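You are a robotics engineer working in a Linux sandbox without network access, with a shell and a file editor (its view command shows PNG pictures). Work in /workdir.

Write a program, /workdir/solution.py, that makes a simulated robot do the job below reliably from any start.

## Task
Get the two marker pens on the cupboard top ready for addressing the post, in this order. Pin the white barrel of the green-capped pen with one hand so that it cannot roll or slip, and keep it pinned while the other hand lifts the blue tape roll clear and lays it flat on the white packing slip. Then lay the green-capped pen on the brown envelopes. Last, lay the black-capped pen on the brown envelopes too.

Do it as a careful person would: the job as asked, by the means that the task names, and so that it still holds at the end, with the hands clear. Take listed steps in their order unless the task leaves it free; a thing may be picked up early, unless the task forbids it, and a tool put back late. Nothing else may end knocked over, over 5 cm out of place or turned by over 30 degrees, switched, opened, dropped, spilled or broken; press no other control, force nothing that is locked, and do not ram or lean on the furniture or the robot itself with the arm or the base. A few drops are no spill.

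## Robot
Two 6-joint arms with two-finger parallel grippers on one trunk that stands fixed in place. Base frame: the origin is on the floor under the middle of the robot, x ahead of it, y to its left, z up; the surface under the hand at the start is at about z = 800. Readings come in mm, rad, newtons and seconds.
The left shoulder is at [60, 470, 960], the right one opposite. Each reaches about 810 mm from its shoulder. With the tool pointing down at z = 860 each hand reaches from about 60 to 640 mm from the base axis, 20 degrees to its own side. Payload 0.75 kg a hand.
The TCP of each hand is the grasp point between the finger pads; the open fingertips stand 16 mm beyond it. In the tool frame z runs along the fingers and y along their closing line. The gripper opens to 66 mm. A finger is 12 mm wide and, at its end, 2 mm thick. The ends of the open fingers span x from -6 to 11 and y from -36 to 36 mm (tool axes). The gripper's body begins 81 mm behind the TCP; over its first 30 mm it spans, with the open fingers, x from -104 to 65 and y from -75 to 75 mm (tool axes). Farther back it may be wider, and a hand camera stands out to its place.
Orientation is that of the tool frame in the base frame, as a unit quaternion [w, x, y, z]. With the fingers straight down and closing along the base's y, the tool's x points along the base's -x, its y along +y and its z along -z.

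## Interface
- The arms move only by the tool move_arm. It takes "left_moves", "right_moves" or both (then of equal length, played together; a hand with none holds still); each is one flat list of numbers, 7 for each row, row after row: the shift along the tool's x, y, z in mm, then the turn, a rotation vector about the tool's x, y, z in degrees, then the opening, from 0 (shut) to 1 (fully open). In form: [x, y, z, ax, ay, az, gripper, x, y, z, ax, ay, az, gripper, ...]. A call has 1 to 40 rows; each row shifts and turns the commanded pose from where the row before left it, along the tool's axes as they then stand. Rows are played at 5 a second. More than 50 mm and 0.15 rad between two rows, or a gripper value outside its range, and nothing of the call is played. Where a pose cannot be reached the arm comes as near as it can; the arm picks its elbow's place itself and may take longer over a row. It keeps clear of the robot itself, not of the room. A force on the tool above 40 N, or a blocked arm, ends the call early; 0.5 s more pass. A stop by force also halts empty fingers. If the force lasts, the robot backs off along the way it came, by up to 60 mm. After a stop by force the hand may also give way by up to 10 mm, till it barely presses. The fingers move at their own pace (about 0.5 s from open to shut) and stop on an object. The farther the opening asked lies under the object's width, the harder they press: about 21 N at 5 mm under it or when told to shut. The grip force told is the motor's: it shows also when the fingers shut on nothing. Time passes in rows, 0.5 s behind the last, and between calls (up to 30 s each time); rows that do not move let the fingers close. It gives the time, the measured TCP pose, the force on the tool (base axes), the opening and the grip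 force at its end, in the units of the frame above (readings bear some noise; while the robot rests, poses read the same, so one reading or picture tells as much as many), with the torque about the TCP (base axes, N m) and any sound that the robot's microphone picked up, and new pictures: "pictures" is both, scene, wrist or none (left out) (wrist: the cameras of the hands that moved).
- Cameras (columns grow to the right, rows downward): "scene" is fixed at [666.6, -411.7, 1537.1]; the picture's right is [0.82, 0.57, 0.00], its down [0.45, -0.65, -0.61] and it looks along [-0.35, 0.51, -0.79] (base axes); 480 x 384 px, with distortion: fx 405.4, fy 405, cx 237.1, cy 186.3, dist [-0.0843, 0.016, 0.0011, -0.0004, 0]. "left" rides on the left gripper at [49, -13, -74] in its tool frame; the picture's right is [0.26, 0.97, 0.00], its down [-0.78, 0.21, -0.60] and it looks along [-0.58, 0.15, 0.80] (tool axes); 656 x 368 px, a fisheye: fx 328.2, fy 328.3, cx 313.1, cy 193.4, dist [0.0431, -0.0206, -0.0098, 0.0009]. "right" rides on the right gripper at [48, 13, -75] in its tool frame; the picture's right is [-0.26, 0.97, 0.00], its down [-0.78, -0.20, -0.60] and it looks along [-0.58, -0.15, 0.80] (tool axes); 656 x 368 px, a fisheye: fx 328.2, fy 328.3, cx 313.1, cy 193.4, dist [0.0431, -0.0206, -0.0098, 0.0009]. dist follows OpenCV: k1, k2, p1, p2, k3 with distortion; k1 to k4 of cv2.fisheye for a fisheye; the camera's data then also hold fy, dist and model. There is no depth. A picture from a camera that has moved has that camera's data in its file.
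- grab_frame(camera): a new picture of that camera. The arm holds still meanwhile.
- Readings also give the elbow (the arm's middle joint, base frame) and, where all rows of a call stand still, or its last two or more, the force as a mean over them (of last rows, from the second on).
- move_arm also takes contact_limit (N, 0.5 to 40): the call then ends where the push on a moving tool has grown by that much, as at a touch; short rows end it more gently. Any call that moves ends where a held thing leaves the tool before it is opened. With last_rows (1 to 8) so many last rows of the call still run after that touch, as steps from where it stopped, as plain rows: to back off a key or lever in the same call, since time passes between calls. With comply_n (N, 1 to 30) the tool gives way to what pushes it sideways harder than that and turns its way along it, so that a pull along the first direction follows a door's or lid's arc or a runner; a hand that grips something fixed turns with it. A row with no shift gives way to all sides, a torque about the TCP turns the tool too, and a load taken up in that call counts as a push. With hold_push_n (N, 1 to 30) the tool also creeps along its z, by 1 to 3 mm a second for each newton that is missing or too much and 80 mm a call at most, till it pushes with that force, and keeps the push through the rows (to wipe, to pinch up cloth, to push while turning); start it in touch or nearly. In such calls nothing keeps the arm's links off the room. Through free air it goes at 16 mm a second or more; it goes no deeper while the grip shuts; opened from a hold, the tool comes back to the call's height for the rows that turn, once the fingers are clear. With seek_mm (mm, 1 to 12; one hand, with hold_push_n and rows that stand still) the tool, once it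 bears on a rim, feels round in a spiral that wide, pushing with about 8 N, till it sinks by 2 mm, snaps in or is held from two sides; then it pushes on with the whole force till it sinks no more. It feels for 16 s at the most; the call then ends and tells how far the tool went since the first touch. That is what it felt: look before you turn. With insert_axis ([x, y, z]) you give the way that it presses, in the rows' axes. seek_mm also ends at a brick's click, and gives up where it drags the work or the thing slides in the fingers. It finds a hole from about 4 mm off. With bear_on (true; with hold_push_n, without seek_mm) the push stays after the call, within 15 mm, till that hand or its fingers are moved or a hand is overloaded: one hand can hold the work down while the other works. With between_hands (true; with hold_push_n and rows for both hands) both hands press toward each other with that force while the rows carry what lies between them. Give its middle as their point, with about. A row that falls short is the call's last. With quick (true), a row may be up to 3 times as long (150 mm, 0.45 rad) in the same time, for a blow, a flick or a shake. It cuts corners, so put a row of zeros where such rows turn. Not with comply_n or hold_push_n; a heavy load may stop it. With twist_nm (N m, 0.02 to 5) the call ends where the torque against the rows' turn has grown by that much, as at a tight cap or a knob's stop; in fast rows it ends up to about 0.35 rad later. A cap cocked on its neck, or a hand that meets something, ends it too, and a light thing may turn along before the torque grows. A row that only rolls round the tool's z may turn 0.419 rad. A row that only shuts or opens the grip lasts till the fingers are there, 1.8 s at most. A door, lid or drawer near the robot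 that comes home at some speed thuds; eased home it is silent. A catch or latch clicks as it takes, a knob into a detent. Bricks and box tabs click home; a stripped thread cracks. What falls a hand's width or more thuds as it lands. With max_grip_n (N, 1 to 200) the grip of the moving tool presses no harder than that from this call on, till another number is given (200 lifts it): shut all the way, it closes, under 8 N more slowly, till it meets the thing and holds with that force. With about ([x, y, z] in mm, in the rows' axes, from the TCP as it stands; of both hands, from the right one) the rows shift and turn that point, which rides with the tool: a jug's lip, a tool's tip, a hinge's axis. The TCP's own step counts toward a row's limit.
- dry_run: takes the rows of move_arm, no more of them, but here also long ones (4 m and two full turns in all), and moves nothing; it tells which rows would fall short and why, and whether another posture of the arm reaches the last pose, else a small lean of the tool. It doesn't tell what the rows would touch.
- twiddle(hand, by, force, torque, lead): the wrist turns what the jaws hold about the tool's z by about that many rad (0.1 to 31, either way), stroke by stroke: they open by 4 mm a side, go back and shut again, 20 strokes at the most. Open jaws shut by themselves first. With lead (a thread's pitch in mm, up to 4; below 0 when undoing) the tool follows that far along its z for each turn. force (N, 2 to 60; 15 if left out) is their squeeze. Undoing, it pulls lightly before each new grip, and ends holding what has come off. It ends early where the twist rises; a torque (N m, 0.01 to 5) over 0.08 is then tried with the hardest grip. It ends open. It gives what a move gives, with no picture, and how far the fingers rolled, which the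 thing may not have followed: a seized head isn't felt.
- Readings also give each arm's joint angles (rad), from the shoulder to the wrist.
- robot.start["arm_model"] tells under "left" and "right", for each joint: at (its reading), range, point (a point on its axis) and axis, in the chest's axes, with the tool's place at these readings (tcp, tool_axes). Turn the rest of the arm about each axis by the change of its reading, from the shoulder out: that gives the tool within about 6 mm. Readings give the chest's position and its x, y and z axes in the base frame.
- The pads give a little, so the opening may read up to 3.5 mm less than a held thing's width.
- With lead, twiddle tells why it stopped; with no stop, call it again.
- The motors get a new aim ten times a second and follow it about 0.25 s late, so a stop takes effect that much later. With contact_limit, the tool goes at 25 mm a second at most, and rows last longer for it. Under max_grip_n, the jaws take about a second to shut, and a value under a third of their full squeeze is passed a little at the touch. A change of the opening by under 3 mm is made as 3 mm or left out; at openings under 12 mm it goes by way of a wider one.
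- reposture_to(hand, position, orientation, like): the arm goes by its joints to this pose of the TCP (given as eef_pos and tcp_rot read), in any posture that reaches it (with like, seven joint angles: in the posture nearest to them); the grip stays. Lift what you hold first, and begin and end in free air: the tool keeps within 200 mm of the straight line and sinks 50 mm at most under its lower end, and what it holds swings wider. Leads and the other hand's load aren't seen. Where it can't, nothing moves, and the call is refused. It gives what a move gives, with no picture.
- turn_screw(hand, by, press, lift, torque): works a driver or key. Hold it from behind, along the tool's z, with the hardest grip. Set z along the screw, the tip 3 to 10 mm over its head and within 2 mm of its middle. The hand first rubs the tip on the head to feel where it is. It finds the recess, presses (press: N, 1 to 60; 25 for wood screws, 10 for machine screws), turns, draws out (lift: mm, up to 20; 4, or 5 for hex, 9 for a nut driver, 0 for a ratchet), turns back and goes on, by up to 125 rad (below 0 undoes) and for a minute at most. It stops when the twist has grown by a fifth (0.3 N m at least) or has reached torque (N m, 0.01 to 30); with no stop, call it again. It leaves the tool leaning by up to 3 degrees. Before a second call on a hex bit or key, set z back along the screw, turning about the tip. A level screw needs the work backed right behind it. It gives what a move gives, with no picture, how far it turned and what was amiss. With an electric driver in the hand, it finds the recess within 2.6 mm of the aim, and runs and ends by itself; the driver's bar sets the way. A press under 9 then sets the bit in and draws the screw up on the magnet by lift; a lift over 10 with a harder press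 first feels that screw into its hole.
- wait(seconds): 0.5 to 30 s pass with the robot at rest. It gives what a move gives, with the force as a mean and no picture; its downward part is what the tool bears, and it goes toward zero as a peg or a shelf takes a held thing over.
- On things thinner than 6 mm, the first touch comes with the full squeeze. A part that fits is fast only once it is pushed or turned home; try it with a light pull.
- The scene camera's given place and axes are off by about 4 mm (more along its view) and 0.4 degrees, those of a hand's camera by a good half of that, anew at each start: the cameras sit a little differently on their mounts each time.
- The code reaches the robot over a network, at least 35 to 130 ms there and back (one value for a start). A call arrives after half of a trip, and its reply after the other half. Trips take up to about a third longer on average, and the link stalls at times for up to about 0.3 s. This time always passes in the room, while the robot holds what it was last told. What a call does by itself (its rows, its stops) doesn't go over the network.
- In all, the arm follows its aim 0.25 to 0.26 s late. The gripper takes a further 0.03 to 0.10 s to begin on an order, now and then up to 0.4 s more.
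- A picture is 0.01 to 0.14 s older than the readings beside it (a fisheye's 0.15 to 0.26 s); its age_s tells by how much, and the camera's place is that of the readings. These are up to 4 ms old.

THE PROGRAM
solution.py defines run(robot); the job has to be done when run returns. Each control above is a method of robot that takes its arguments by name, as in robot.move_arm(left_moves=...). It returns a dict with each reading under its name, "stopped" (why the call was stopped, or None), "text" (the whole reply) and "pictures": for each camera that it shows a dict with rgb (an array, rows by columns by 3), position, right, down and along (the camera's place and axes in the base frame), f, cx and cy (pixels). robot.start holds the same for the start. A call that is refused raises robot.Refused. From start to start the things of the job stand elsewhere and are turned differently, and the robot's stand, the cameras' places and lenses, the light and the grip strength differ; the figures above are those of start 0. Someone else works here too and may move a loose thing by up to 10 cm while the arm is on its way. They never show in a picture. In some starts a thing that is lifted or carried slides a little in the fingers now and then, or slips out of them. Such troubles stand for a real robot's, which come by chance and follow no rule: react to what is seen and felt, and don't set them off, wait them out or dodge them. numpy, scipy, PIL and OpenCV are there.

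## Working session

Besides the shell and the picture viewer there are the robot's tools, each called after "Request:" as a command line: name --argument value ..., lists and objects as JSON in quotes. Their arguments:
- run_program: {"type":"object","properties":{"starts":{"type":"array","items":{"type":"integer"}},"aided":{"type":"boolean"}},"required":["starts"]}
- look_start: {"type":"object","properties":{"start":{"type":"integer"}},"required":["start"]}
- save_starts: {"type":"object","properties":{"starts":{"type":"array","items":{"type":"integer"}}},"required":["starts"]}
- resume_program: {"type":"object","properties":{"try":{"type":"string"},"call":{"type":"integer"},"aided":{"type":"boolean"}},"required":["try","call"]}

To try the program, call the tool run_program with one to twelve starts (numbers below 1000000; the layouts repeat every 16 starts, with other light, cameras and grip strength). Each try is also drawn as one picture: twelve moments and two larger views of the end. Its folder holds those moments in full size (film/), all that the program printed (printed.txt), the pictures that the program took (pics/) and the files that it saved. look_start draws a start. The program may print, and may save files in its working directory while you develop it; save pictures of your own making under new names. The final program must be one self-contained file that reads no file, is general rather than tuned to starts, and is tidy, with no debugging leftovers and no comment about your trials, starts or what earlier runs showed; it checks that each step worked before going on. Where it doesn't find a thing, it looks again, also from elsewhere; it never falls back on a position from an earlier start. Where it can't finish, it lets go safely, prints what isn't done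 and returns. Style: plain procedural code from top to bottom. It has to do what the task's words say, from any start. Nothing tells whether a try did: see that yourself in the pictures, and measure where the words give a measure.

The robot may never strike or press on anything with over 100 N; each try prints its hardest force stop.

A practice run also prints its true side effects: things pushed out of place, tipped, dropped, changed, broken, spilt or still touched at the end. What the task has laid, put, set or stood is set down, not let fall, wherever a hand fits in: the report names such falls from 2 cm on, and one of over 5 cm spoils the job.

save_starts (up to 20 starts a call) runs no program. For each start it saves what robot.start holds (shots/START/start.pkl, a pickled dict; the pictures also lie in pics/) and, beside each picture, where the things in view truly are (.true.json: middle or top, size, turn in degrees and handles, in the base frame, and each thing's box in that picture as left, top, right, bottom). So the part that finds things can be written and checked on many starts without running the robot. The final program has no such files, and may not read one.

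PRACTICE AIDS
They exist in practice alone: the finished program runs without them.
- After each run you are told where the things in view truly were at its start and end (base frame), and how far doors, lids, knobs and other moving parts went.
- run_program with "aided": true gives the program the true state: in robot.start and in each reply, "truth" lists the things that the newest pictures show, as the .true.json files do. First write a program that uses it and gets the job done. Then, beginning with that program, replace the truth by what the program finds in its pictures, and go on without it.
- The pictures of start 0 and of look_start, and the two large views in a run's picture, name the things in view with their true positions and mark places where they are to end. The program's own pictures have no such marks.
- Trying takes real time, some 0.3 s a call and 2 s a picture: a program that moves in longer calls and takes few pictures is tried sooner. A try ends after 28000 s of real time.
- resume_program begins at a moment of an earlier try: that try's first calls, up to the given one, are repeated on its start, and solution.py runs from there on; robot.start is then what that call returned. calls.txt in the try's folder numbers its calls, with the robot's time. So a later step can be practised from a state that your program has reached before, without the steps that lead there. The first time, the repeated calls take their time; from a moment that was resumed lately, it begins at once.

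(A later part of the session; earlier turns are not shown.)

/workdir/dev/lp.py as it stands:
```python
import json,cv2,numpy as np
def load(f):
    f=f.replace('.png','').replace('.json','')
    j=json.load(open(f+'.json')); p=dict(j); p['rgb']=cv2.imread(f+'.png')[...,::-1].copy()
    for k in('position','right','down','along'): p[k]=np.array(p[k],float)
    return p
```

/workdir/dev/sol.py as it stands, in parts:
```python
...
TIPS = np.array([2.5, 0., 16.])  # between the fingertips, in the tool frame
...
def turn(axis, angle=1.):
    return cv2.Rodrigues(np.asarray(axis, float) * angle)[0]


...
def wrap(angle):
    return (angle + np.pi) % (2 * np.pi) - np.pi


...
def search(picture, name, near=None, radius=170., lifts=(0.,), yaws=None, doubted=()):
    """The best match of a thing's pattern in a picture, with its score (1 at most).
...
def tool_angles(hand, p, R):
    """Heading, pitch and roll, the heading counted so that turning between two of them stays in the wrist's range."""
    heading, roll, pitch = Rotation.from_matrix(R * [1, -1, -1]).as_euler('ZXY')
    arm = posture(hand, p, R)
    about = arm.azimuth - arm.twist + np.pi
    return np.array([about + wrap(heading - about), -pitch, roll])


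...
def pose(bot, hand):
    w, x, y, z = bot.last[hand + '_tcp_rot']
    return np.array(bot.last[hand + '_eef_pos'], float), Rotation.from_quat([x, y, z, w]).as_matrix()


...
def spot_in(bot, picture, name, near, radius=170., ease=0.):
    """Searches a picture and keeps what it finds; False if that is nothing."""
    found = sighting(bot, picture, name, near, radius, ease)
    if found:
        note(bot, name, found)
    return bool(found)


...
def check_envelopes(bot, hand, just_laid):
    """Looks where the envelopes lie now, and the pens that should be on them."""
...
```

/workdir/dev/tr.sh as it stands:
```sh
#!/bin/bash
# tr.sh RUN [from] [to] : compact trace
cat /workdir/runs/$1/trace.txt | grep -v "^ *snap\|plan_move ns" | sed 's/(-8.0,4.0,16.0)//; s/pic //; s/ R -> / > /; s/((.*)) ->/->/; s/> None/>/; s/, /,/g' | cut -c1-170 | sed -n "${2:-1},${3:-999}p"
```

View /workdir/dev/v.png

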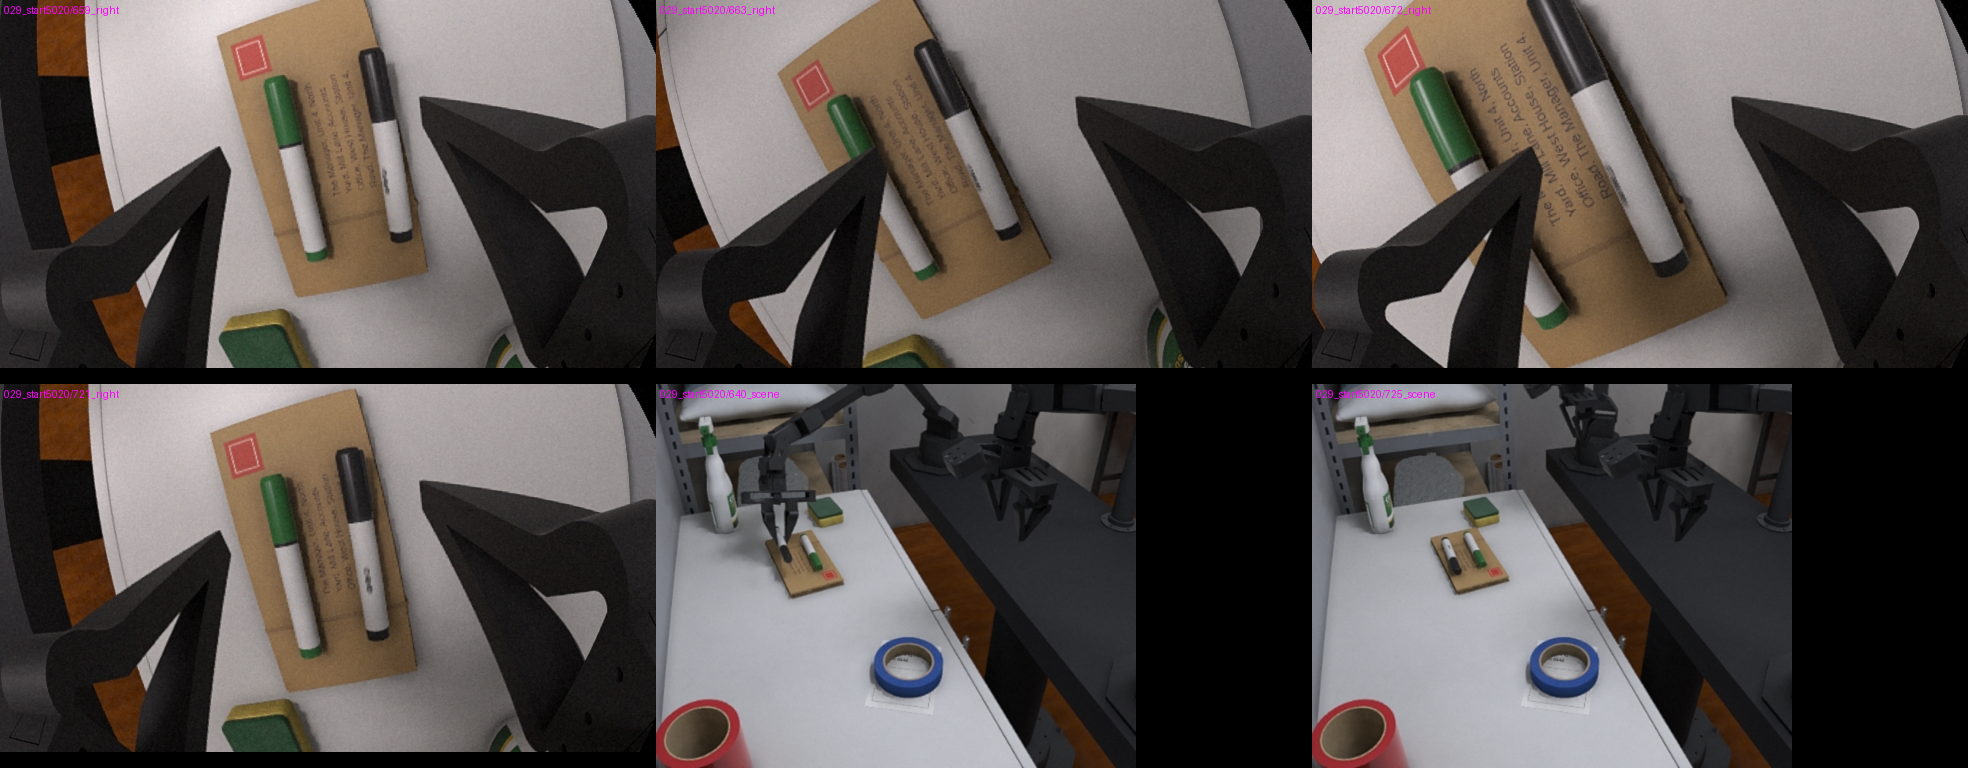

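```bash
cd /workdir/dev && ./tr.sh 030_start5020 | tail -62; cat sol.py > ../solution.py; cat >> ../solution.py <<'E'

def run(robot):
    bot = SimpleNamespace(last=robot.start)
    p, R = pose(bot, 'right')
    print(p, np.degrees(tool_angles('right', p, R)).round(), bot.last['right_width'], bot.last['right_contact_force'])
    w = bot.last['right_width']
    for s in (-1, 1):
        print('tip', (p + R @ (TIPS + [0, s * w / 2, 0])).round(1))
E
```

```text
   fit black <[600,120,819] y200 s0.88> -> <[602,120,809] y200 a0.90> 
  confirm left black -> True 
  creep left [594,119,836] > True @[593.1,125.4,819.2] [10,28,1] F[22,-18,-4] w50.7 t272 #202
  press_down left 2 -> 817.3 @[596.8,121.2,817.3] [10,29,0] F[6,-6,8] w51.1 t281 #204
  creep left [594,119,838] > True @[594.9,117.9,838.5] [10,29,0] F[21,-18,-6] w50.7 t287 #210
  creep left [594,119,822] > True @[595.1,119.4,822.3] [10,29,0] F[5,-3,4] w50.7 t292 #216
  grip left 0 -> @[594.8,119.9,821.7] [10,29,0] F[-12,11,3] w15.8 t294 #217
 } take -> True 
 bring black [left off0 turn180 pitch29 slant[-10,0] <[401,39,809] y200>] {
  creep left [595,120,868] > True @[595.0,118.9,867.9] [10,29,0] F[26,-22,-3] w15.7 t302 #225
  carry left [393,36,868] > True @[392.4,35.2,872.6] [20,29,0] F[11,-21,-5] w15.7 t307 #229
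  creep left [393,36,832] > True @[393.2,36.8,832.4] [20,29,0] F[1,-1,6] w15.7 t314 #236
  press_down left 2 -> 822.0 @[393.9,35.7,822.0] [20,29,0] F[0,1,8] w15.6 t323 #238
  grip left 32.0 -> @[393.2,37.1,822.1] [20,29,0] F[-4,6,-1] w31.6 t326 #240
  creep left [394,36,852] > True @[394.7,34.9,851.4] [20,30,0] F[-2,2,-7] w31.6 t331 #246
 } bring -> True 
 plan_move right black -> (11.4,[right off15 turn0 pitch-20 slant[0,0] <[586,-97,823] y284>])  (3s)
 plan_move left black -> (0.9,[left off0 turn180 pitch10 slant[0,0] <[401,39,809] y200>])  (0s)
 plan_move right black -> (1.3,[right off0 turn180 pitch20 slant[0,0] <[401,-101,809] y160>])  (0s)
 travel left [230,200,1020] > @[229.6,201.0,1019.6] [180,0,0] F[9,-12,3] w65.6 t348 #250
 take black [right off15 turn0 pitch-20 slant[0,0] <[586,-97,823] y284>] {
  travel right [325,25,892] > @[325.4,25.2,890.7] [200,-20,0] F[6,12,-5] w65.6 t353 #254
  search black [401,39,809] 170.0  doubted=() -> <[399,53,825] y204 s0.94> 
  fit black <[399,53,825] y204 s0.94> -> <[403,53,815] y204 a0.80> 
  creep right [388,47,850] > True @[388.6,45.8,850.5] [204,-20,0] F[2,4,5] w65.6 t360 #260
   search black [403,53,809] 22.0 [-10,0,10] (3.6) -> <[411,51,809] y204 s0.78> 
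   fit black <[411,51,809] y204 s0.78> -> <[402,48,807] y204 a0.90> 
  confirm right black -> True 
  creep right [387,41,838] > True @[386.3,40.5,833.2] [204,-19,0] F[4,10,2] w45.6 t361 #262
  press_down right 2 -> 819.1 @[386.8,42.0,819.1] [204,-20,0] F[-2,-3,8] w45.9 t370 #264
  creep right [387,41,840] > True @[387.7,41.7,837.9] [204,-20,0] F[0,1,-9] w45.6 t376 #270
  creep right [387,41,824] > True @[386.6,40.1,823.9] [204,-20,0] F[-7,-12,3] w45.6 t381 #275
  grip right 0 -> @[386.6,40.0,823.9] [204,-20,0] F[-2,-3,4] w15.8 t383 #276
 } take -> True 
 bring black [right off15 turn0 pitch-20 slant[0,0] <[586,-97,823] y284>] envelopes {
  creep right [387,40,870] > True @[386.6,39.2,869.4] [204,-20,1] F[1,0,-8] w15.7 t390 #284
  carry right [587,-115,870] > True @[587.3,-114.1,892.3] [284,-20,11] F[-13,-7,0] w15.7 t398 #288
  has_moved envelopes {
   search envelopes [545,-109,807] 28.0 yaws=[2,2,2,2,2] -> <[547,-103,807] y100 s0.69> 
   search envelopes [556,-104,807] 130.0 (0.0) doubted=() -> <[546,-102,807] y100 s0.69> 
  } has_moved -> False 
  creep right [587,-115,850] > True @[584.7,-113.3,846.9] [284,-20,11] F[-24,-12,0] w15.7 t403 #295
  press_down right 2 -> 836.3 @[587.3,-113.2,836.3] [284,-20,11] F[-4,-1,7] w15.7 t412 #297
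  grip right 32.0 -> @[586.6,-113.2,834.6] [284,-20,11] F[4,3,2] w31.7 t415 #299
  creep right [587,-113,866] > True @[587.3,-113.3,863.4] [284,-20,12] F[10,6,-6] w31.7 t421 #305
 } bring -> True 
 check_envelopes right black {
  travel right [560,-182,929] > @[557.8,-184.8,931.2] [284,-1,1] F[0,0,-8] w65.7 t424 #307
  search envelopes [556,-104,807] 170.0  doubted=() -> <[548,-120,799] y104 s0.54> 
  search green [536,-120,823] 120.0  doubted=() -> <[532,-108,813] y100 s0.89> 
  fit green <[532,-108,813] y100 s0.89> -> <[532,-108,809] y99 a0.71> 
  search black [578,-113,823] 120.0  doubted=() -> <[580,-99,813] y284 s0.72> 
  fit black <[580,-99,813] y284 s0.72> -> <[582,-93,799] y285 a0.52> 
 } check_envelopes -> 
 rests_on_envelopes black -> True 
} lay_pen -> 
rests_on_envelopes green -> True 
 travel right [230,-200,1020] > @[227.1,-200.4,1020.2] [180,0,0] F[7,13,4] w65.7 t434 #311
 search tape [409,254,813] -> <[403,242,812] y0 s0.96> 
scene_place tape -> [403,242,812] 
withdraw  {
} withdraw -> 
```

Request:
resume_program --try "029_start5020" --call 323

```text
start 5020: the program ran to its end; ended at 463 s after 0 calls; force stops 0; side effects: none; picture: runs/031_start5020/film.png
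truly, at the start (base frame, mm): marker pen middle [400.0, 39.0, 809.0], turned 90.0 degrees; masking tape middle [401.0, 98.0, 822.0], turned -89.0 degrees; packing slip middle [415.0, 260.0, 800.0], turned 153.0 degrees; bundle of envelopes middle [557.0, -100.0, 807.0], turned 101.0 degrees; marker pen middle [601.0, 124.0, 809.0], turned -159.0 degrees; sponge middle [440.0, -300.0, 816.0]; packing tape roll middle [720.0, 356.0, 872.0], turned -90.0 degrees; right packing cupboard door middle [307.0, -153.0, 640.0], turned to 0.0 degrees (shut 0.0, open 108.0); left packing cupboard door middle [307.0, 393.0, 640.0], turned to 0.0 degrees (shut 0.0, open 108.0); packing tape roll middle [720.0, 356.0, 824.0], turned -90.0 degrees
truly, at the end (base frame, mm): marker pen middle [532.0, -109.0, 823.0], turned 93.0 degrees; masking tape middle [409.0, 255.0, 813.0], turned -88.0 degrees; packing slip middle [415.0, 260.0, 800.0], turned 153.0 degrees; bundle of envelopes middle [541.0, -106.0, 807.0], turned 99.0 degrees; marker pen middle [582.0, -116.0, 823.0], turned 100.0 degrees; spray bottle middle [680.0, -340.0, 935.0], turned -90.0 degrees; sponge middle [440.0, -300.0, 816.0]; spray bottle trigger middle [680.0, -303.0, 1025.0], turned to -0.0 degrees (shut 0.0, open 20.0); right packing cupboard door middle [307.0, -153.0, 640.0], turned to 0.0 degrees (shut 0.0, open 108.0); left packing cupboard door middle [307.0, 393.0, 640.0], turned to 0.0 degrees (shut 0.0, open 108.0)
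truly, parts that move: right packing cupboard door turns from 0 (shut) to 108 (open) degrees: 0 at the start, 0 to 0 on the way, 0 at the end; left packing cupboard door turns from 0 (shut) to 108 (open) degrees: 0 at the start, 0 to 0 on the way, 0 at the end; spray bottle trigger turns from 0 (shut) to 20 (open) degrees: -0 at the start, -0 to -0 on the way, -0 at the end
[ 597.4 -163.5  828. ] [83. 29. -5.] 55.5 [-7.5, -3.0, 5.3]
tip [ 572.3 -150.6  812.6]
tip [ 627.2 -157.1  817.8]
```

Request:
resume_program --try "029_start5020" --call 324

```text
start 5020: the program ran to its end; ended at 464 s after 0 calls; force stops 0; side effects: marker is still touched; picture: runs/032_start5020/film.png
truly, at the start (base frame, mm): marker pen middle [400.0, 39.0, 809.0], turned 90.0 degrees; masking tape middle [401.0, 98.0, 822.0], turned -89.0 degrees; packing slip middle [415.0, 260.0, 800.0], turned 153.0 degrees; bundle of envelopes middle [557.0, -100.0, 807.0], turned 101.0 degrees; marker pen middle [601.0, 124.0, 809.0], turned -159.0 degrees; sponge middle [440.0, -300.0, 816.0]; packing tape roll middle [720.0, 356.0, 872.0], turned -90.0 degrees; right packing cupboard door middle [307.0, -153.0, 640.0], turned to 0.0 degrees (shut 0.0, open 108.0); left packing cupboard door middle [307.0, 393.0, 640.0], turned to 0.0 degrees (shut 0.0, open 108.0); packing tape roll middle [720.0, 356.0, 824.0], turned -90.0 degrees
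truly, at the end (base frame, mm): marker pen middle [532.0, -109.0, 823.0], turned 93.0 degrees; masking tape middle [409.0, 255.0, 813.0], turned -88.0 degrees; packing slip middle [415.0, 260.0, 800.0], turned 153.0 degrees; bundle of envelopes middle [541.0, -106.0, 807.0], turned 99.0 degrees; marker pen middle [613.0, -112.0, 821.0], turned 79.0 degrees; spray bottle middle [680.0, -340.0, 935.0], turned -90.0 degrees; sponge middle [440.0, -300.0, 816.0]; spray bottle trigger middle [680.0, -303.0, 1025.0], turned to -0.0 degrees (shut 0.0, open 20.0); right packing cupboard door middle [307.0, -153.0, 640.0], turned to 0.0 degrees (shut 0.0, open 108.0); left packing cupboard door middle [307.0, 393.0, 640.0], turned to 0.0 degrees (shut 0.0, open 108.0)
truly, parts that move: right packing cupboard door turns from 0 (shut) to 108 (open) degrees: 0 at the start, 0 to 0 on the way, 0 at the end; left packing cupboard door turns from 0 (shut) to 108 (open) degrees: 0 at the start, 0 to 0 on the way, 0 at the end; spray bottle trigger turns from 0 (shut) to 20 (open) degrees: -0 at the start, -0 to -0 on the way, -0 at the end
[ 597.9 -163.6  827.7] [83. 29. -5.] 15.4 [-13.9, -5.8, 3.6]
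tip [ 592.7 -153.   814.2]
tip [ 607.9 -154.9  815.6]
```

```bash
cd /workdir && sed -n 340,366p runs/029_start5020/calls.txt | cut -c1-200 | tr '\n' ';'
```

```text
340 479.4 s move_arm;341 484.0 s move_arm;342 488.5 s move_arm;343 489.3 s move_arm;344 490.9 s move_arm;345 491.8 s move_arm;346 492.8 s move_arm;347 493.9 s move_arm;348 494.8 s move_arm;349 495.8 s move_arm;350 496.8 s move_arm;351 497.5 s move_arm;352 498.7 s move_arm;353 500.0 s move_arm;354 501.1 s move_arm;355 501.9 s move_arm;356 501.9 s grab_frame;357 506.9 s move_arm;358 510.1 s move_arm;359 510.9 s move_arm;360 510.9 s grab_frame;361 519.5 s move_arm;362 523.4 s move_arm;363 525.8 s move_arm;364 525.9 s grab_frame;365 536.0 s move_arm;366 542.6 s move_arm;
```

Request:
resume_program --try "029_start5020" --call 310

```text
start 5020: the program ran to its end; ended at 443 s after 0 calls; force stops 0; side effects: none; picture: runs/033_start5020/film.png
truly, at the start (base frame, mm): marker pen middle [400.0, 39.0, 809.0], turned 90.0 degrees; masking tape middle [401.0, 98.0, 822.0], turned -89.0 degrees; packing slip middle [415.0, 260.0, 800.0], turned 153.0 degrees; bundle of envelopes middle [557.0, -100.0, 807.0], turned 101.0 degrees; marker pen middle [601.0, 124.0, 809.0], turned -159.0 degrees; sponge middle [440.0, -300.0, 816.0]; packing tape roll middle [720.0, 356.0, 872.0], turned -90.0 degrees; right packing cupboard door middle [307.0, -153.0, 640.0], turned to 0.0 degrees (shut 0.0, open 108.0); left packing cupboard door middle [307.0, 393.0, 640.0], turned to 0.0 degrees (shut 0.0, open 108.0); packing tape roll middle [720.0, 356.0, 824.0], turned -90.0 degrees
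truly, at the end (base frame, mm): marker pen middle [548.0, -102.0, 823.0], turned 95.0 degrees; masking tape middle [409.0, 255.0, 813.0], turned -88.0 degrees; packing slip middle [415.0, 260.0, 800.0], turned 153.0 degrees; bundle of envelopes middle [557.0, -99.0, 807.0], turned 101.0 degrees; marker pen middle [594.0, -109.0, 823.0], turned 99.0 degrees; spray bottle middle [680.0, -340.0, 935.0], turned -90.0 degrees; sponge middle [440.0, -300.0, 816.0]; spray bottle trigger middle [680.0, -303.0, 1025.0], turned to -0.0 degrees (shut 0.0, open 20.0); right packing cupboard door middle [307.0, -153.0, 640.0], turned to 0.0 degrees (shut 0.0, open 108.0); left packing cupboard door middle [307.0, 393.0, 640.0], turned to 0.0 degrees (shut 0.0, open 108.0)
truly, parts that move: right packing cupboard door turns from 0 (shut) to 108 (open) degrees: 0 at the start, 0 to 0 on the way, 0 at the end; left packing cupboard door turns from 0 (shut) to 108 (open) degrees: 0 at the start, 0 to 0 on the way, 0 at the end; spray bottle trigger turns from 0 (shut) to 20 (open) degrees: -0 at the start, -0 to -0 on the way, -0 at the end
[ 612.5 -156.4  851.3] [83. 29. -6.] 55.5 [6.1, 1.7, 5.8]
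tip [ 587.7 -143.3  835.7]
tip [ 642.4 -150.1  841.5]
```

Request:
resume_program --try "029_start5020" --call 312

```text
start 5020: the program ran to its end; ended at 452 s after 0 calls; force stops 0; side effects: envelope bundle is still touched; picture: runs/034_start5020/film.png
truly, at the start (base frame, mm): marker pen middle [400.0, 39.0, 809.0], turned 90.0 degrees; masking tape middle [401.0, 98.0, 822.0], turned -89.0 degrees; packing slip middle [415.0, 260.0, 800.0], turned 153.0 degrees; bundle of envelopes middle [557.0, -100.0, 807.0], turned 101.0 degrees; marker pen middle [601.0, 124.0, 809.0], turned -159.0 degrees; sponge middle [440.0, -300.0, 816.0]; packing tape roll middle [720.0, 356.0, 872.0], turned -90.0 degrees; right packing cupboard door middle [307.0, -153.0, 640.0], turned to 0.0 degrees (shut 0.0, open 108.0); left packing cupboard door middle [307.0, 393.0, 640.0], turned to 0.0 degrees (shut 0.0, open 108.0); packing tape roll middle [720.0, 356.0, 824.0], turned -90.0 degrees
truly, at the end (base frame, mm): marker pen middle [548.0, -101.0, 823.0], turned 95.0 degrees; masking tape middle [409.0, 255.0, 813.0], turned -88.0 degrees; packing slip middle [415.0, 260.0, 800.0], turned 153.0 degrees; bundle of envelopes middle [558.0, -98.0, 807.0], turned 101.0 degrees; marker pen middle [597.0, -107.0, 823.0], turned 101.0 degrees; spray bottle middle [680.0, -340.0, 935.0], turned -90.0 degrees; sponge middle [440.0, -300.0, 816.0]; spray bottle trigger middle [680.0, -303.0, 1025.0], turned to -0.0 degrees (shut 0.0, open 20.0); right packing cupboard door middle [307.0, -153.0, 640.0], turned to 0.0 degrees (shut 0.0, open 108.0); left packing cupboard door middle [307.0, 393.0, 640.0], turned to 0.0 degrees (shut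 0.0, open 108.0)
truly, parts that move: right packing cupboard door turns from 0 (shut) to 108 (open) degrees: 0 at the start, 0 to 0 on the way, 0 at the end; left packing cupboard door turns from 0 (shut) to 108 (open) degrees: 0 at the start, 0 to 0 on the way, 0 at the end; spray bottle trigger turns from 0 (shut) to 20 (open) degrees: -0 at the start, -0 to -0 on the way, -0 at the end
[ 614.2 -155.6  826.5] [83. 29. -6.] 55.8 [-7.0, -4.5, 7.3]
tip [ 589.4 -142.3  810.8]
tip [ 644.4 -149.5  816.9]
```

```bash
cd /workdir/dev && cat > lat.py <<'E'
import glob,re,numpy as np
rows=[]
for f in sorted(glob.glob('/workdir/runs/0[12]*/trace.txt')):
    if int(f.split('/')[-2][:3])<17: continue
    L=open(f).read().split('\n')
    for i,l in enumerate(L):
        m=re.match(r'\s*confirm (\w+) (\w+) -> True',l)
        if m and 'creep' in L[i+1]:
            g=re.search(r'creep \w+ \[(.*?)\].*@\[(.*?)\]',L[i+1])
            t=np.array(eval(g.group(1))); p=np.array(eval(g.group(2)))
            rows.append((np.hypot(*(t-p)[:2]),(p-t)[2],f.split('/')[-2],m.group(2),t))
a=np.array([r[:2] for r in rows]); print(len(a),np.percentile(a[:,0],[50,75,90,95,99,100]).round(1),np.percentile(a[:,1],[0,1,5,25,50,100]).round(1))
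for r in sorted(rows,key=lambda r:-r[0])[:12]: print(round(r[0],1),round(r[1],1),*r[2:])
# check views
n=0;miss=0;rel=0
for f in sorted(glob.glob('/workdir/runs/0[12]*/trace.txt')):
    if int(f.split('/')[-2][:3])<17: continue
    s=open(f).read()
    for m in re.finditer(r'check_envelopes (\w+) (\w+) \{(.*?)\} check_envelopes.*?rests_on_envelopes \w+ -> (\w+)',s,re.S):
        n+=1
        if 'find' in m.group(3): miss+=1; print('find',f.split('/')[-2],m.group(2),m.group(4))
        elif m.group(4)=='False': rel+=1; print('relay',f.split('/')[-2],m.group(2))
print(n,miss,rel)
E
python lat.py; ./tr.sh 030_start5020 | grep -n "take\|bring\|check\|search env\|calibrate\|fit green" | cut -c1-150 | sed -n 1,60p
```

```text
184 [1.6 2.9 4.2 4.8 6.9 8.1] [-20.7 -17.6  -8.2  -1.8  -0.5   1.3]
8.1 0.3 018_start1056 black [620  10 839]
7.4 -0.7 021_start2001 black [599  61 836]
6.9 -1.0 023_start3008 black [610 -60 839]
6.8 -1.6 021_start2001 green [458 102 840]
6.4 -0.5 021_start2000 green [398  -9 837]
6.4 -1.2 023_start3009 green [456 100 840]
5.2 -0.4 023_start3014 green [356  30 838]
5.0 0.0 018_start1056 black [620 -63 840]
4.9 -13.9 021_start2002 black [608 110 837]
4.9 -20.7 024_start3022 black [549 -10 836]
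4.7 -1.2 023_start3020 green [398  -5 837]
4.7 -17.6 021_start2007 black [525  19 838]
relay 018_start1040 black
find 019_start140 black True
79 1 1
8:  search envelopes None 220.0 (0.0) doubted=() -> <[552,-102,807] y100 s0.82> 
21: take green [right off-36 turn0 pitch20 slant[0,0] ] {
24:  fit green <[404,36,813] y92 s0.74> -> <[404,37,806] y94 a0.87> 
25: } take -> False 
26: take green [right off-36 turn0 pitch20 slant[0,0] ] {
29:  fit green <[406,33,801] y92 s0.84> -> <[406,34,793] y94 a0.87> 
32:   fit green <[400,36,799] y94 s0.44> -> <[401,39,802] y92 a0.80> 
39: } take -> True 
44: take tape [left off47 turn-90 pitch-20 slant[135,0] <[408,248,812] y135>] {
55: } take -> True 
56: calibrate <[396,94,822] y0 s0.59> <[402,98,823] y0 a0.91 l10> -> 
57: bring tape [left off47 turn-90 pitch-20 slant[135,0] <[408,248,812] y135>] slip {
68: } bring -> True 
80:  calibrate <[406,244,812] y0 s0.96> <[411,250,812] y0> -> 
92:  search envelopes [552,-102,807] 12.0 yaws=[2,2,2,2,2] -> <[552,-102,807] y100 s0.82> 
93:  search envelopes [558,-97,807] 130.0 (0.0) doubted=() -> <[552,-101,807] y100 s0.82> 
96: search envelopes [558,-97,807] 170.0  doubted=() -> <[570,-99,799] y108 s0.64> 
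97: calibrate <[558,-97,807] y100 s0.82> <[570,-99,807] y108 s0.64> -> 
101: take green [right off0 turn0 pitch20 slant[0,0] <[542,-102,823] y100>] {
104:  fit green <[415,45,801] y92 s0.91> -> <[415,46,797] y91 a0.82> 
107:   fit green <[431,60,819] y91 s0.28> -> <[435,71,829] y90 a0.76> 
111:  fit green <[439,-42,813] y88 s0.94> -> <[440,-42,804] y89 a0.83> 
112: } take -> False 
114: take green [right off0 turn0 pitch10 slant[0,0] <[542,-102,823] y100>] {
117:  fit green <[436,-46,813] y88 s0.93> -> <[434,-44,808] y89 a0.85> 
120:   fit green <[430,-44,809] y89 s0.71> -> <[429,-40,806] y90 a0.86> 
127: } take -> True 
128: bring green [right off0 turn0 pitch10 slant[0,0] <[542,-102,823] y100>] envelopes {
132:   search envelopes [552,-102,807] 12.0 yaws=[2,2,2,2,2] -> <[552,-102,807] y100 s0.75> 
133:   search envelopes [564,-98,807] 130.0 (0.0) doubted=() -> <[552,-100,807] y100 s0.75> 
139: } bring -> True 
140: check_envelopes right green {
142:  search envelopes [564,-98,807] 170.0  doubted=() -> <[560,-104,799] y104 s0.49> 
144:  fit green <[546,-104,825] y100 s0.89> -> <[547,-103,819] y99 a0.83> 
145: } check_envelopes -> 
153: take black [left off0 turn180 pitch29 slant[-10,0] <[401,39,809] y200>] {
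166: } take -> True 
167: bring black [left off0 turn180 pitch29 slant[-10,0] <[401,39,809] y200>] {
174: } bring -> True 
179: take black [right off15 turn0 pitch-20 slant[0,0] <[586,-97,823] y284>] {
192: } take -> True 
193: bring black [right off15 turn0 pitch-20 slant[0,0] <[586,-97,823] y284>] envelopes {
197:   search envelopes [545,-109,807] 28.0 yaws=[2,2,2,2,2] -> <[547,-103,807] y100 s0.69> 
198:   search envelopes [556,-104,807] 130.0 (0.0) doubted=() -> <[546,-102,807] y100 s0.69> 
204: } bring -> True 
205: check_envelopes right black {
207:  search envelopes [556,-104,807] 170.0  doubted=() -> <[548,-120,799] y104 s0.54> 
209:  fit green <[532,-108,813] y100 s0.89> -> <[532,-108,809] y99 a0.71> 
212: } check_envelopes -> 
```

```bash
cd /workdir/dev && ls ../runs/029_start5021/film | head -20; cat > rel.py <<'E'
import sys,glob,numpy as np
from types import SimpleNamespace
from lp import load
import sol
from multiprocessing import Pool
def one(d):
    sc=sorted(glob.glob(d+'/pics/*_scene.png'))[-1]
    hd=sorted(glob.glob(d+'/pics/*_right.png')+glob.glob(d+'/pics/*_left.png'))[-1]
    bot=SimpleNamespace(known={},doubted={n:[] for n in sol.LABEL},offset=np.zeros(3),first_place=np.zeros(3))
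    out=[]
    p=load(sc)
    if not sol.spot_in(bot,p,'envelopes',None): return d+' no env'
    e0=bot.known['envelopes'].centre.copy(); yaw0=bot.known['envelopes'].yaw
    res=[]
    for pic in (p,load(hd)):
        ok=sol.spot_in(bot,pic,'envelopes',e0,120.)
        e=bot.known['envelopes']; ey=yaw0+sol.wrap(2*(e.yaw-yaw0))/2
        s=f'e{e.score:.2f}'
        for n in sol.PENS:
            near=bot.known[n].centre if n in bot.known else e0
            if sol.spot_in(bot,pic,n,near,120.,0.05):
                k=bot.known[n]; uv=(k.centre-e.centre)@sol.turn(sol.UP,ey)
                s+=f' {n[0]} {uv[0]:4.0f} {uv[1]:4.0f} {getattr(k,"score",getattr(k,"agreement",0)):.2f}'; res.append(uv[1])
            else: s+=f' {n[0]}  ---  --- ----'; res.append(np.nan)
        out.append(s)
    return d.split('/')[-1][4:]+' '+' | '.join(out)+f'  dv {res[2]-res[0]:3.0f} {res[3]-res[1]:3.0f}'
if __name__=='__main__':
    with Pool(2) as P:
        for r in P.map(one,sorted(glob.glob('/workdir/runs/02[5679]_*'))): print(r)
E
OMP_NUM_THREADS=1 python rel.py
```

```text
00_0s.png
01_9s.png
02_32s.png
03_67s.png
04_96s.png
05_114s.png
06_143s.png
07_177s.png
08_241s.png
09_338s.png
10_365s.png
11_398s.png
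start4000 e0.63 g    3   11 0.91 b   12  -39 0.60 | e0.65 g   -7   17 0.91 b   -7  -37 0.55  dv   6   2
start4001 e0.72 g  -21   -6 0.88 b  -28   35 0.64 | e0.57 g  -15  -10 0.84 b  -20   31 0.84  dv  -4  -4
start4002 e0.56 g   -8  -20 0.77 b   -7   19 0.58 | e0.70 g   -5  -13 0.79 b   -3   30 0.66  dv   7  10
start4003 e0.56 g  -15  -31 0.84 b    4   11 0.60 | e0.68 g  -13  -26 0.81 b    5   19 0.59  dv   5   8
start4004 e0.69 g   -4  -21 0.85 b    3   25 0.60 | e0.65 g  -12  -22 0.75 b    3   24 0.71  dv  -1  -1
/workdir/runs/025_start4005 no env
start4006 e0.53 g    5   32 0.83 b  -14   -9 0.69 | e0.73 g   10   24 0.88 b  -10  -18 0.63  dv  -8  -9
start4007 e0.68 g    0   20 0.86 b  -23  -19 0.71 | e0.61 g    6   20 0.67 b  -18  -19 0.71  dv   0   1
start4008 e0.69 g  -10  -10 0.87 b    2   35 0.61 | e0.72 g   -7  -14 0.85 b    3   33 0.42  dv  -5  -3
/workdir/runs/025_start4009 no env
start4010 e0.72 g   -5  -16 0.82 b   -7   26 0.65 | e0.65 g  -10  -19 0.78 b   -6   24 0.58  dv  -3  -2
start4011 e0.72 g   -1   21 0.83 b    5  -24 0.64 | e0.75 g   -5   21 0.85 b   -2  -25 0.67  dv  -0  -1
start4012 e0.68 g  -19   24 0.60 b  -43  -23 0.78 | e0.42 g   15   20 0.91 b  ---  --- ----  dv  -4 nan
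/workdir/runs/026_start4013 no env
start4014 e0.50 g    9   20 0.82 b    4  -21 0.77 | e0.71 g    7   12 0.85 b    4  -33 0.72  dv  -8 -12
start4015 e0.69 g  -13  -23 0.80 b    7   16 0.65 | e0.75 g  -12  -28 0.85 b    7   14 0.69  dv  -4  -2
/workdir/runs/026_start4016 no env
/workdir/runs/026_start4017 no env
start4018 e0.61 g  -16  -20 0.79 b   -6   15 0.54 | e0.71 g  -13  -13 0.82 b   -1   25 0.71  dv   6  10
start4020 e0.59 g   -7  -26 0.84 b   10   20 0.65 | e0.63 g  -13  -19 0.70 b   10   26 0.76  dv   7   6
start4024 e0.55 g   -5  -14 0.57 b  ---  --- ---- | e0.59 g   -5   -8 0.85 b    6   40 0.42  dv   6 nan
start4025 e0.53 g  -11  -20 0.77 b   -3   28 0.55 | e0.74 g  -10  -14 0.85 b   -1   37 0.66  dv   6   9
/workdir/runs/026_start4026 no env
start4028 e0.67 g  -16   12 0.59 b  -30  -34 0.70 | e0.43 g   -0   10 0.87 b  ---  --- ----  dv  -1 nan
start5008 e0.56 g   10   14 0.93 b    5  -21 0.67 | e0.64 g    6    6 0.80 b    2  -31 0.48  dv  -7 -10
/workdir/runs/027_start5009 no env
start5010 e0.67 g  -10  -17 0.92 b   -6   22 0.70 | e0.68 g   -9  -22 0.82 b   -4   19 0.68  dv  -5  -4
start5011 e0.74 g  -12  -33 0.85 b    7   17 0.65 | e0.69 g   -9  -35 0.82 b    8   15 0.55  dv  -2  -1
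start5012 e0.70 g   -4  -23 0.88 b   -2   26 0.60 | e0.68 g   -6  -25 0.83 b    4   23 0.72  dv  -3  -3
/workdir/runs/027_start5013 no env
start5014 e0.50 g   -4   62 0.87 b   -8    2 0.61 | e0.65 g    9   23 0.74 b   -5  -16 0.79  dv -39 -18
start5015 e0.53 g    5   39 0.81 b   -6   -3 0.69 | e0.68 g    3   27 0.72 b   -9  -13 0.70  dv -12 -10
/workdir/runs/027_start5016 no env
start5017 e0.61 g  -19  -13 0.86 b  -25   33 0.63 | e0.69 g  -13  -16 0.85 b  -22   30 0.74  dv  -3  -3
start5018 e0.67 g   -6  -18 0.90 b  -13   29 0.74 | e0.66 g   -6  -22 0.74 b   -9   26 0.58  dv  -4  -3
start5019 e0.73 g  -14   24 0.61 b  -13  -15 0.70 | e0.75 g    2   23 0.85 b    1  -18 0.70  dv  -1  -3
start5020 e0.63 g  -22   20 0.58 b  -24  -35 0.67 | e0.67 g   -3   21 0.82 b    1  -34 0.73  dv   1   1
start5021 e0.72 g  -12  -18 0.85 b  -16   32 0.61 | e0.68 g   -6  -24 0.79 b   -5   24 0.56  dv  -6  -8
start5022 e0.64 g   21   18 0.85 b   26  -27 0.83 | e0.75 g   14   19 0.76 b   18  -26 0.60  dv   1   1
start5023 e0.54 g    2  -62 0.82 b   12   -2 0.57 | e0.73 g   -6  -28 0.86 b    7   13 0.75  dv  34  15
/workdir/runs/029_start5024 no env
start5025 e0.58 g  -23  -12 0.82 b  -11   32 0.62 | e0.56 g  -12   -6 0.81 b    8   40 0.82  dv   6   9
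/workdir/runs/029_start5026 no env
start5027 e0.51 g   -9  -38 0.76 b   -4    3 0.59 | e0.67 g   -2  -25 0.82 b   -1   18 0.45  dv  13  15
start5032 e0.71 g   -3  -19 0.90 b    9   28 0.66 | e0.73 g   -3  -20 0.83 b    8   30 0.46  dv  -1   2
/workdir/runs/029_start5033 no env
start5034 e0.68 g   -8  -17 0.81 b  -15   24 0.73 | e0.68 g   -9  -19 0.77 b  -12   22 0.59  dv  -3  -1
start5035 e0.76 g    4   23 0.86 b    3  -21 0.58 | e0.69 g    4   21 0.85 b    1  -24 0.62  dv  -1  -3
```

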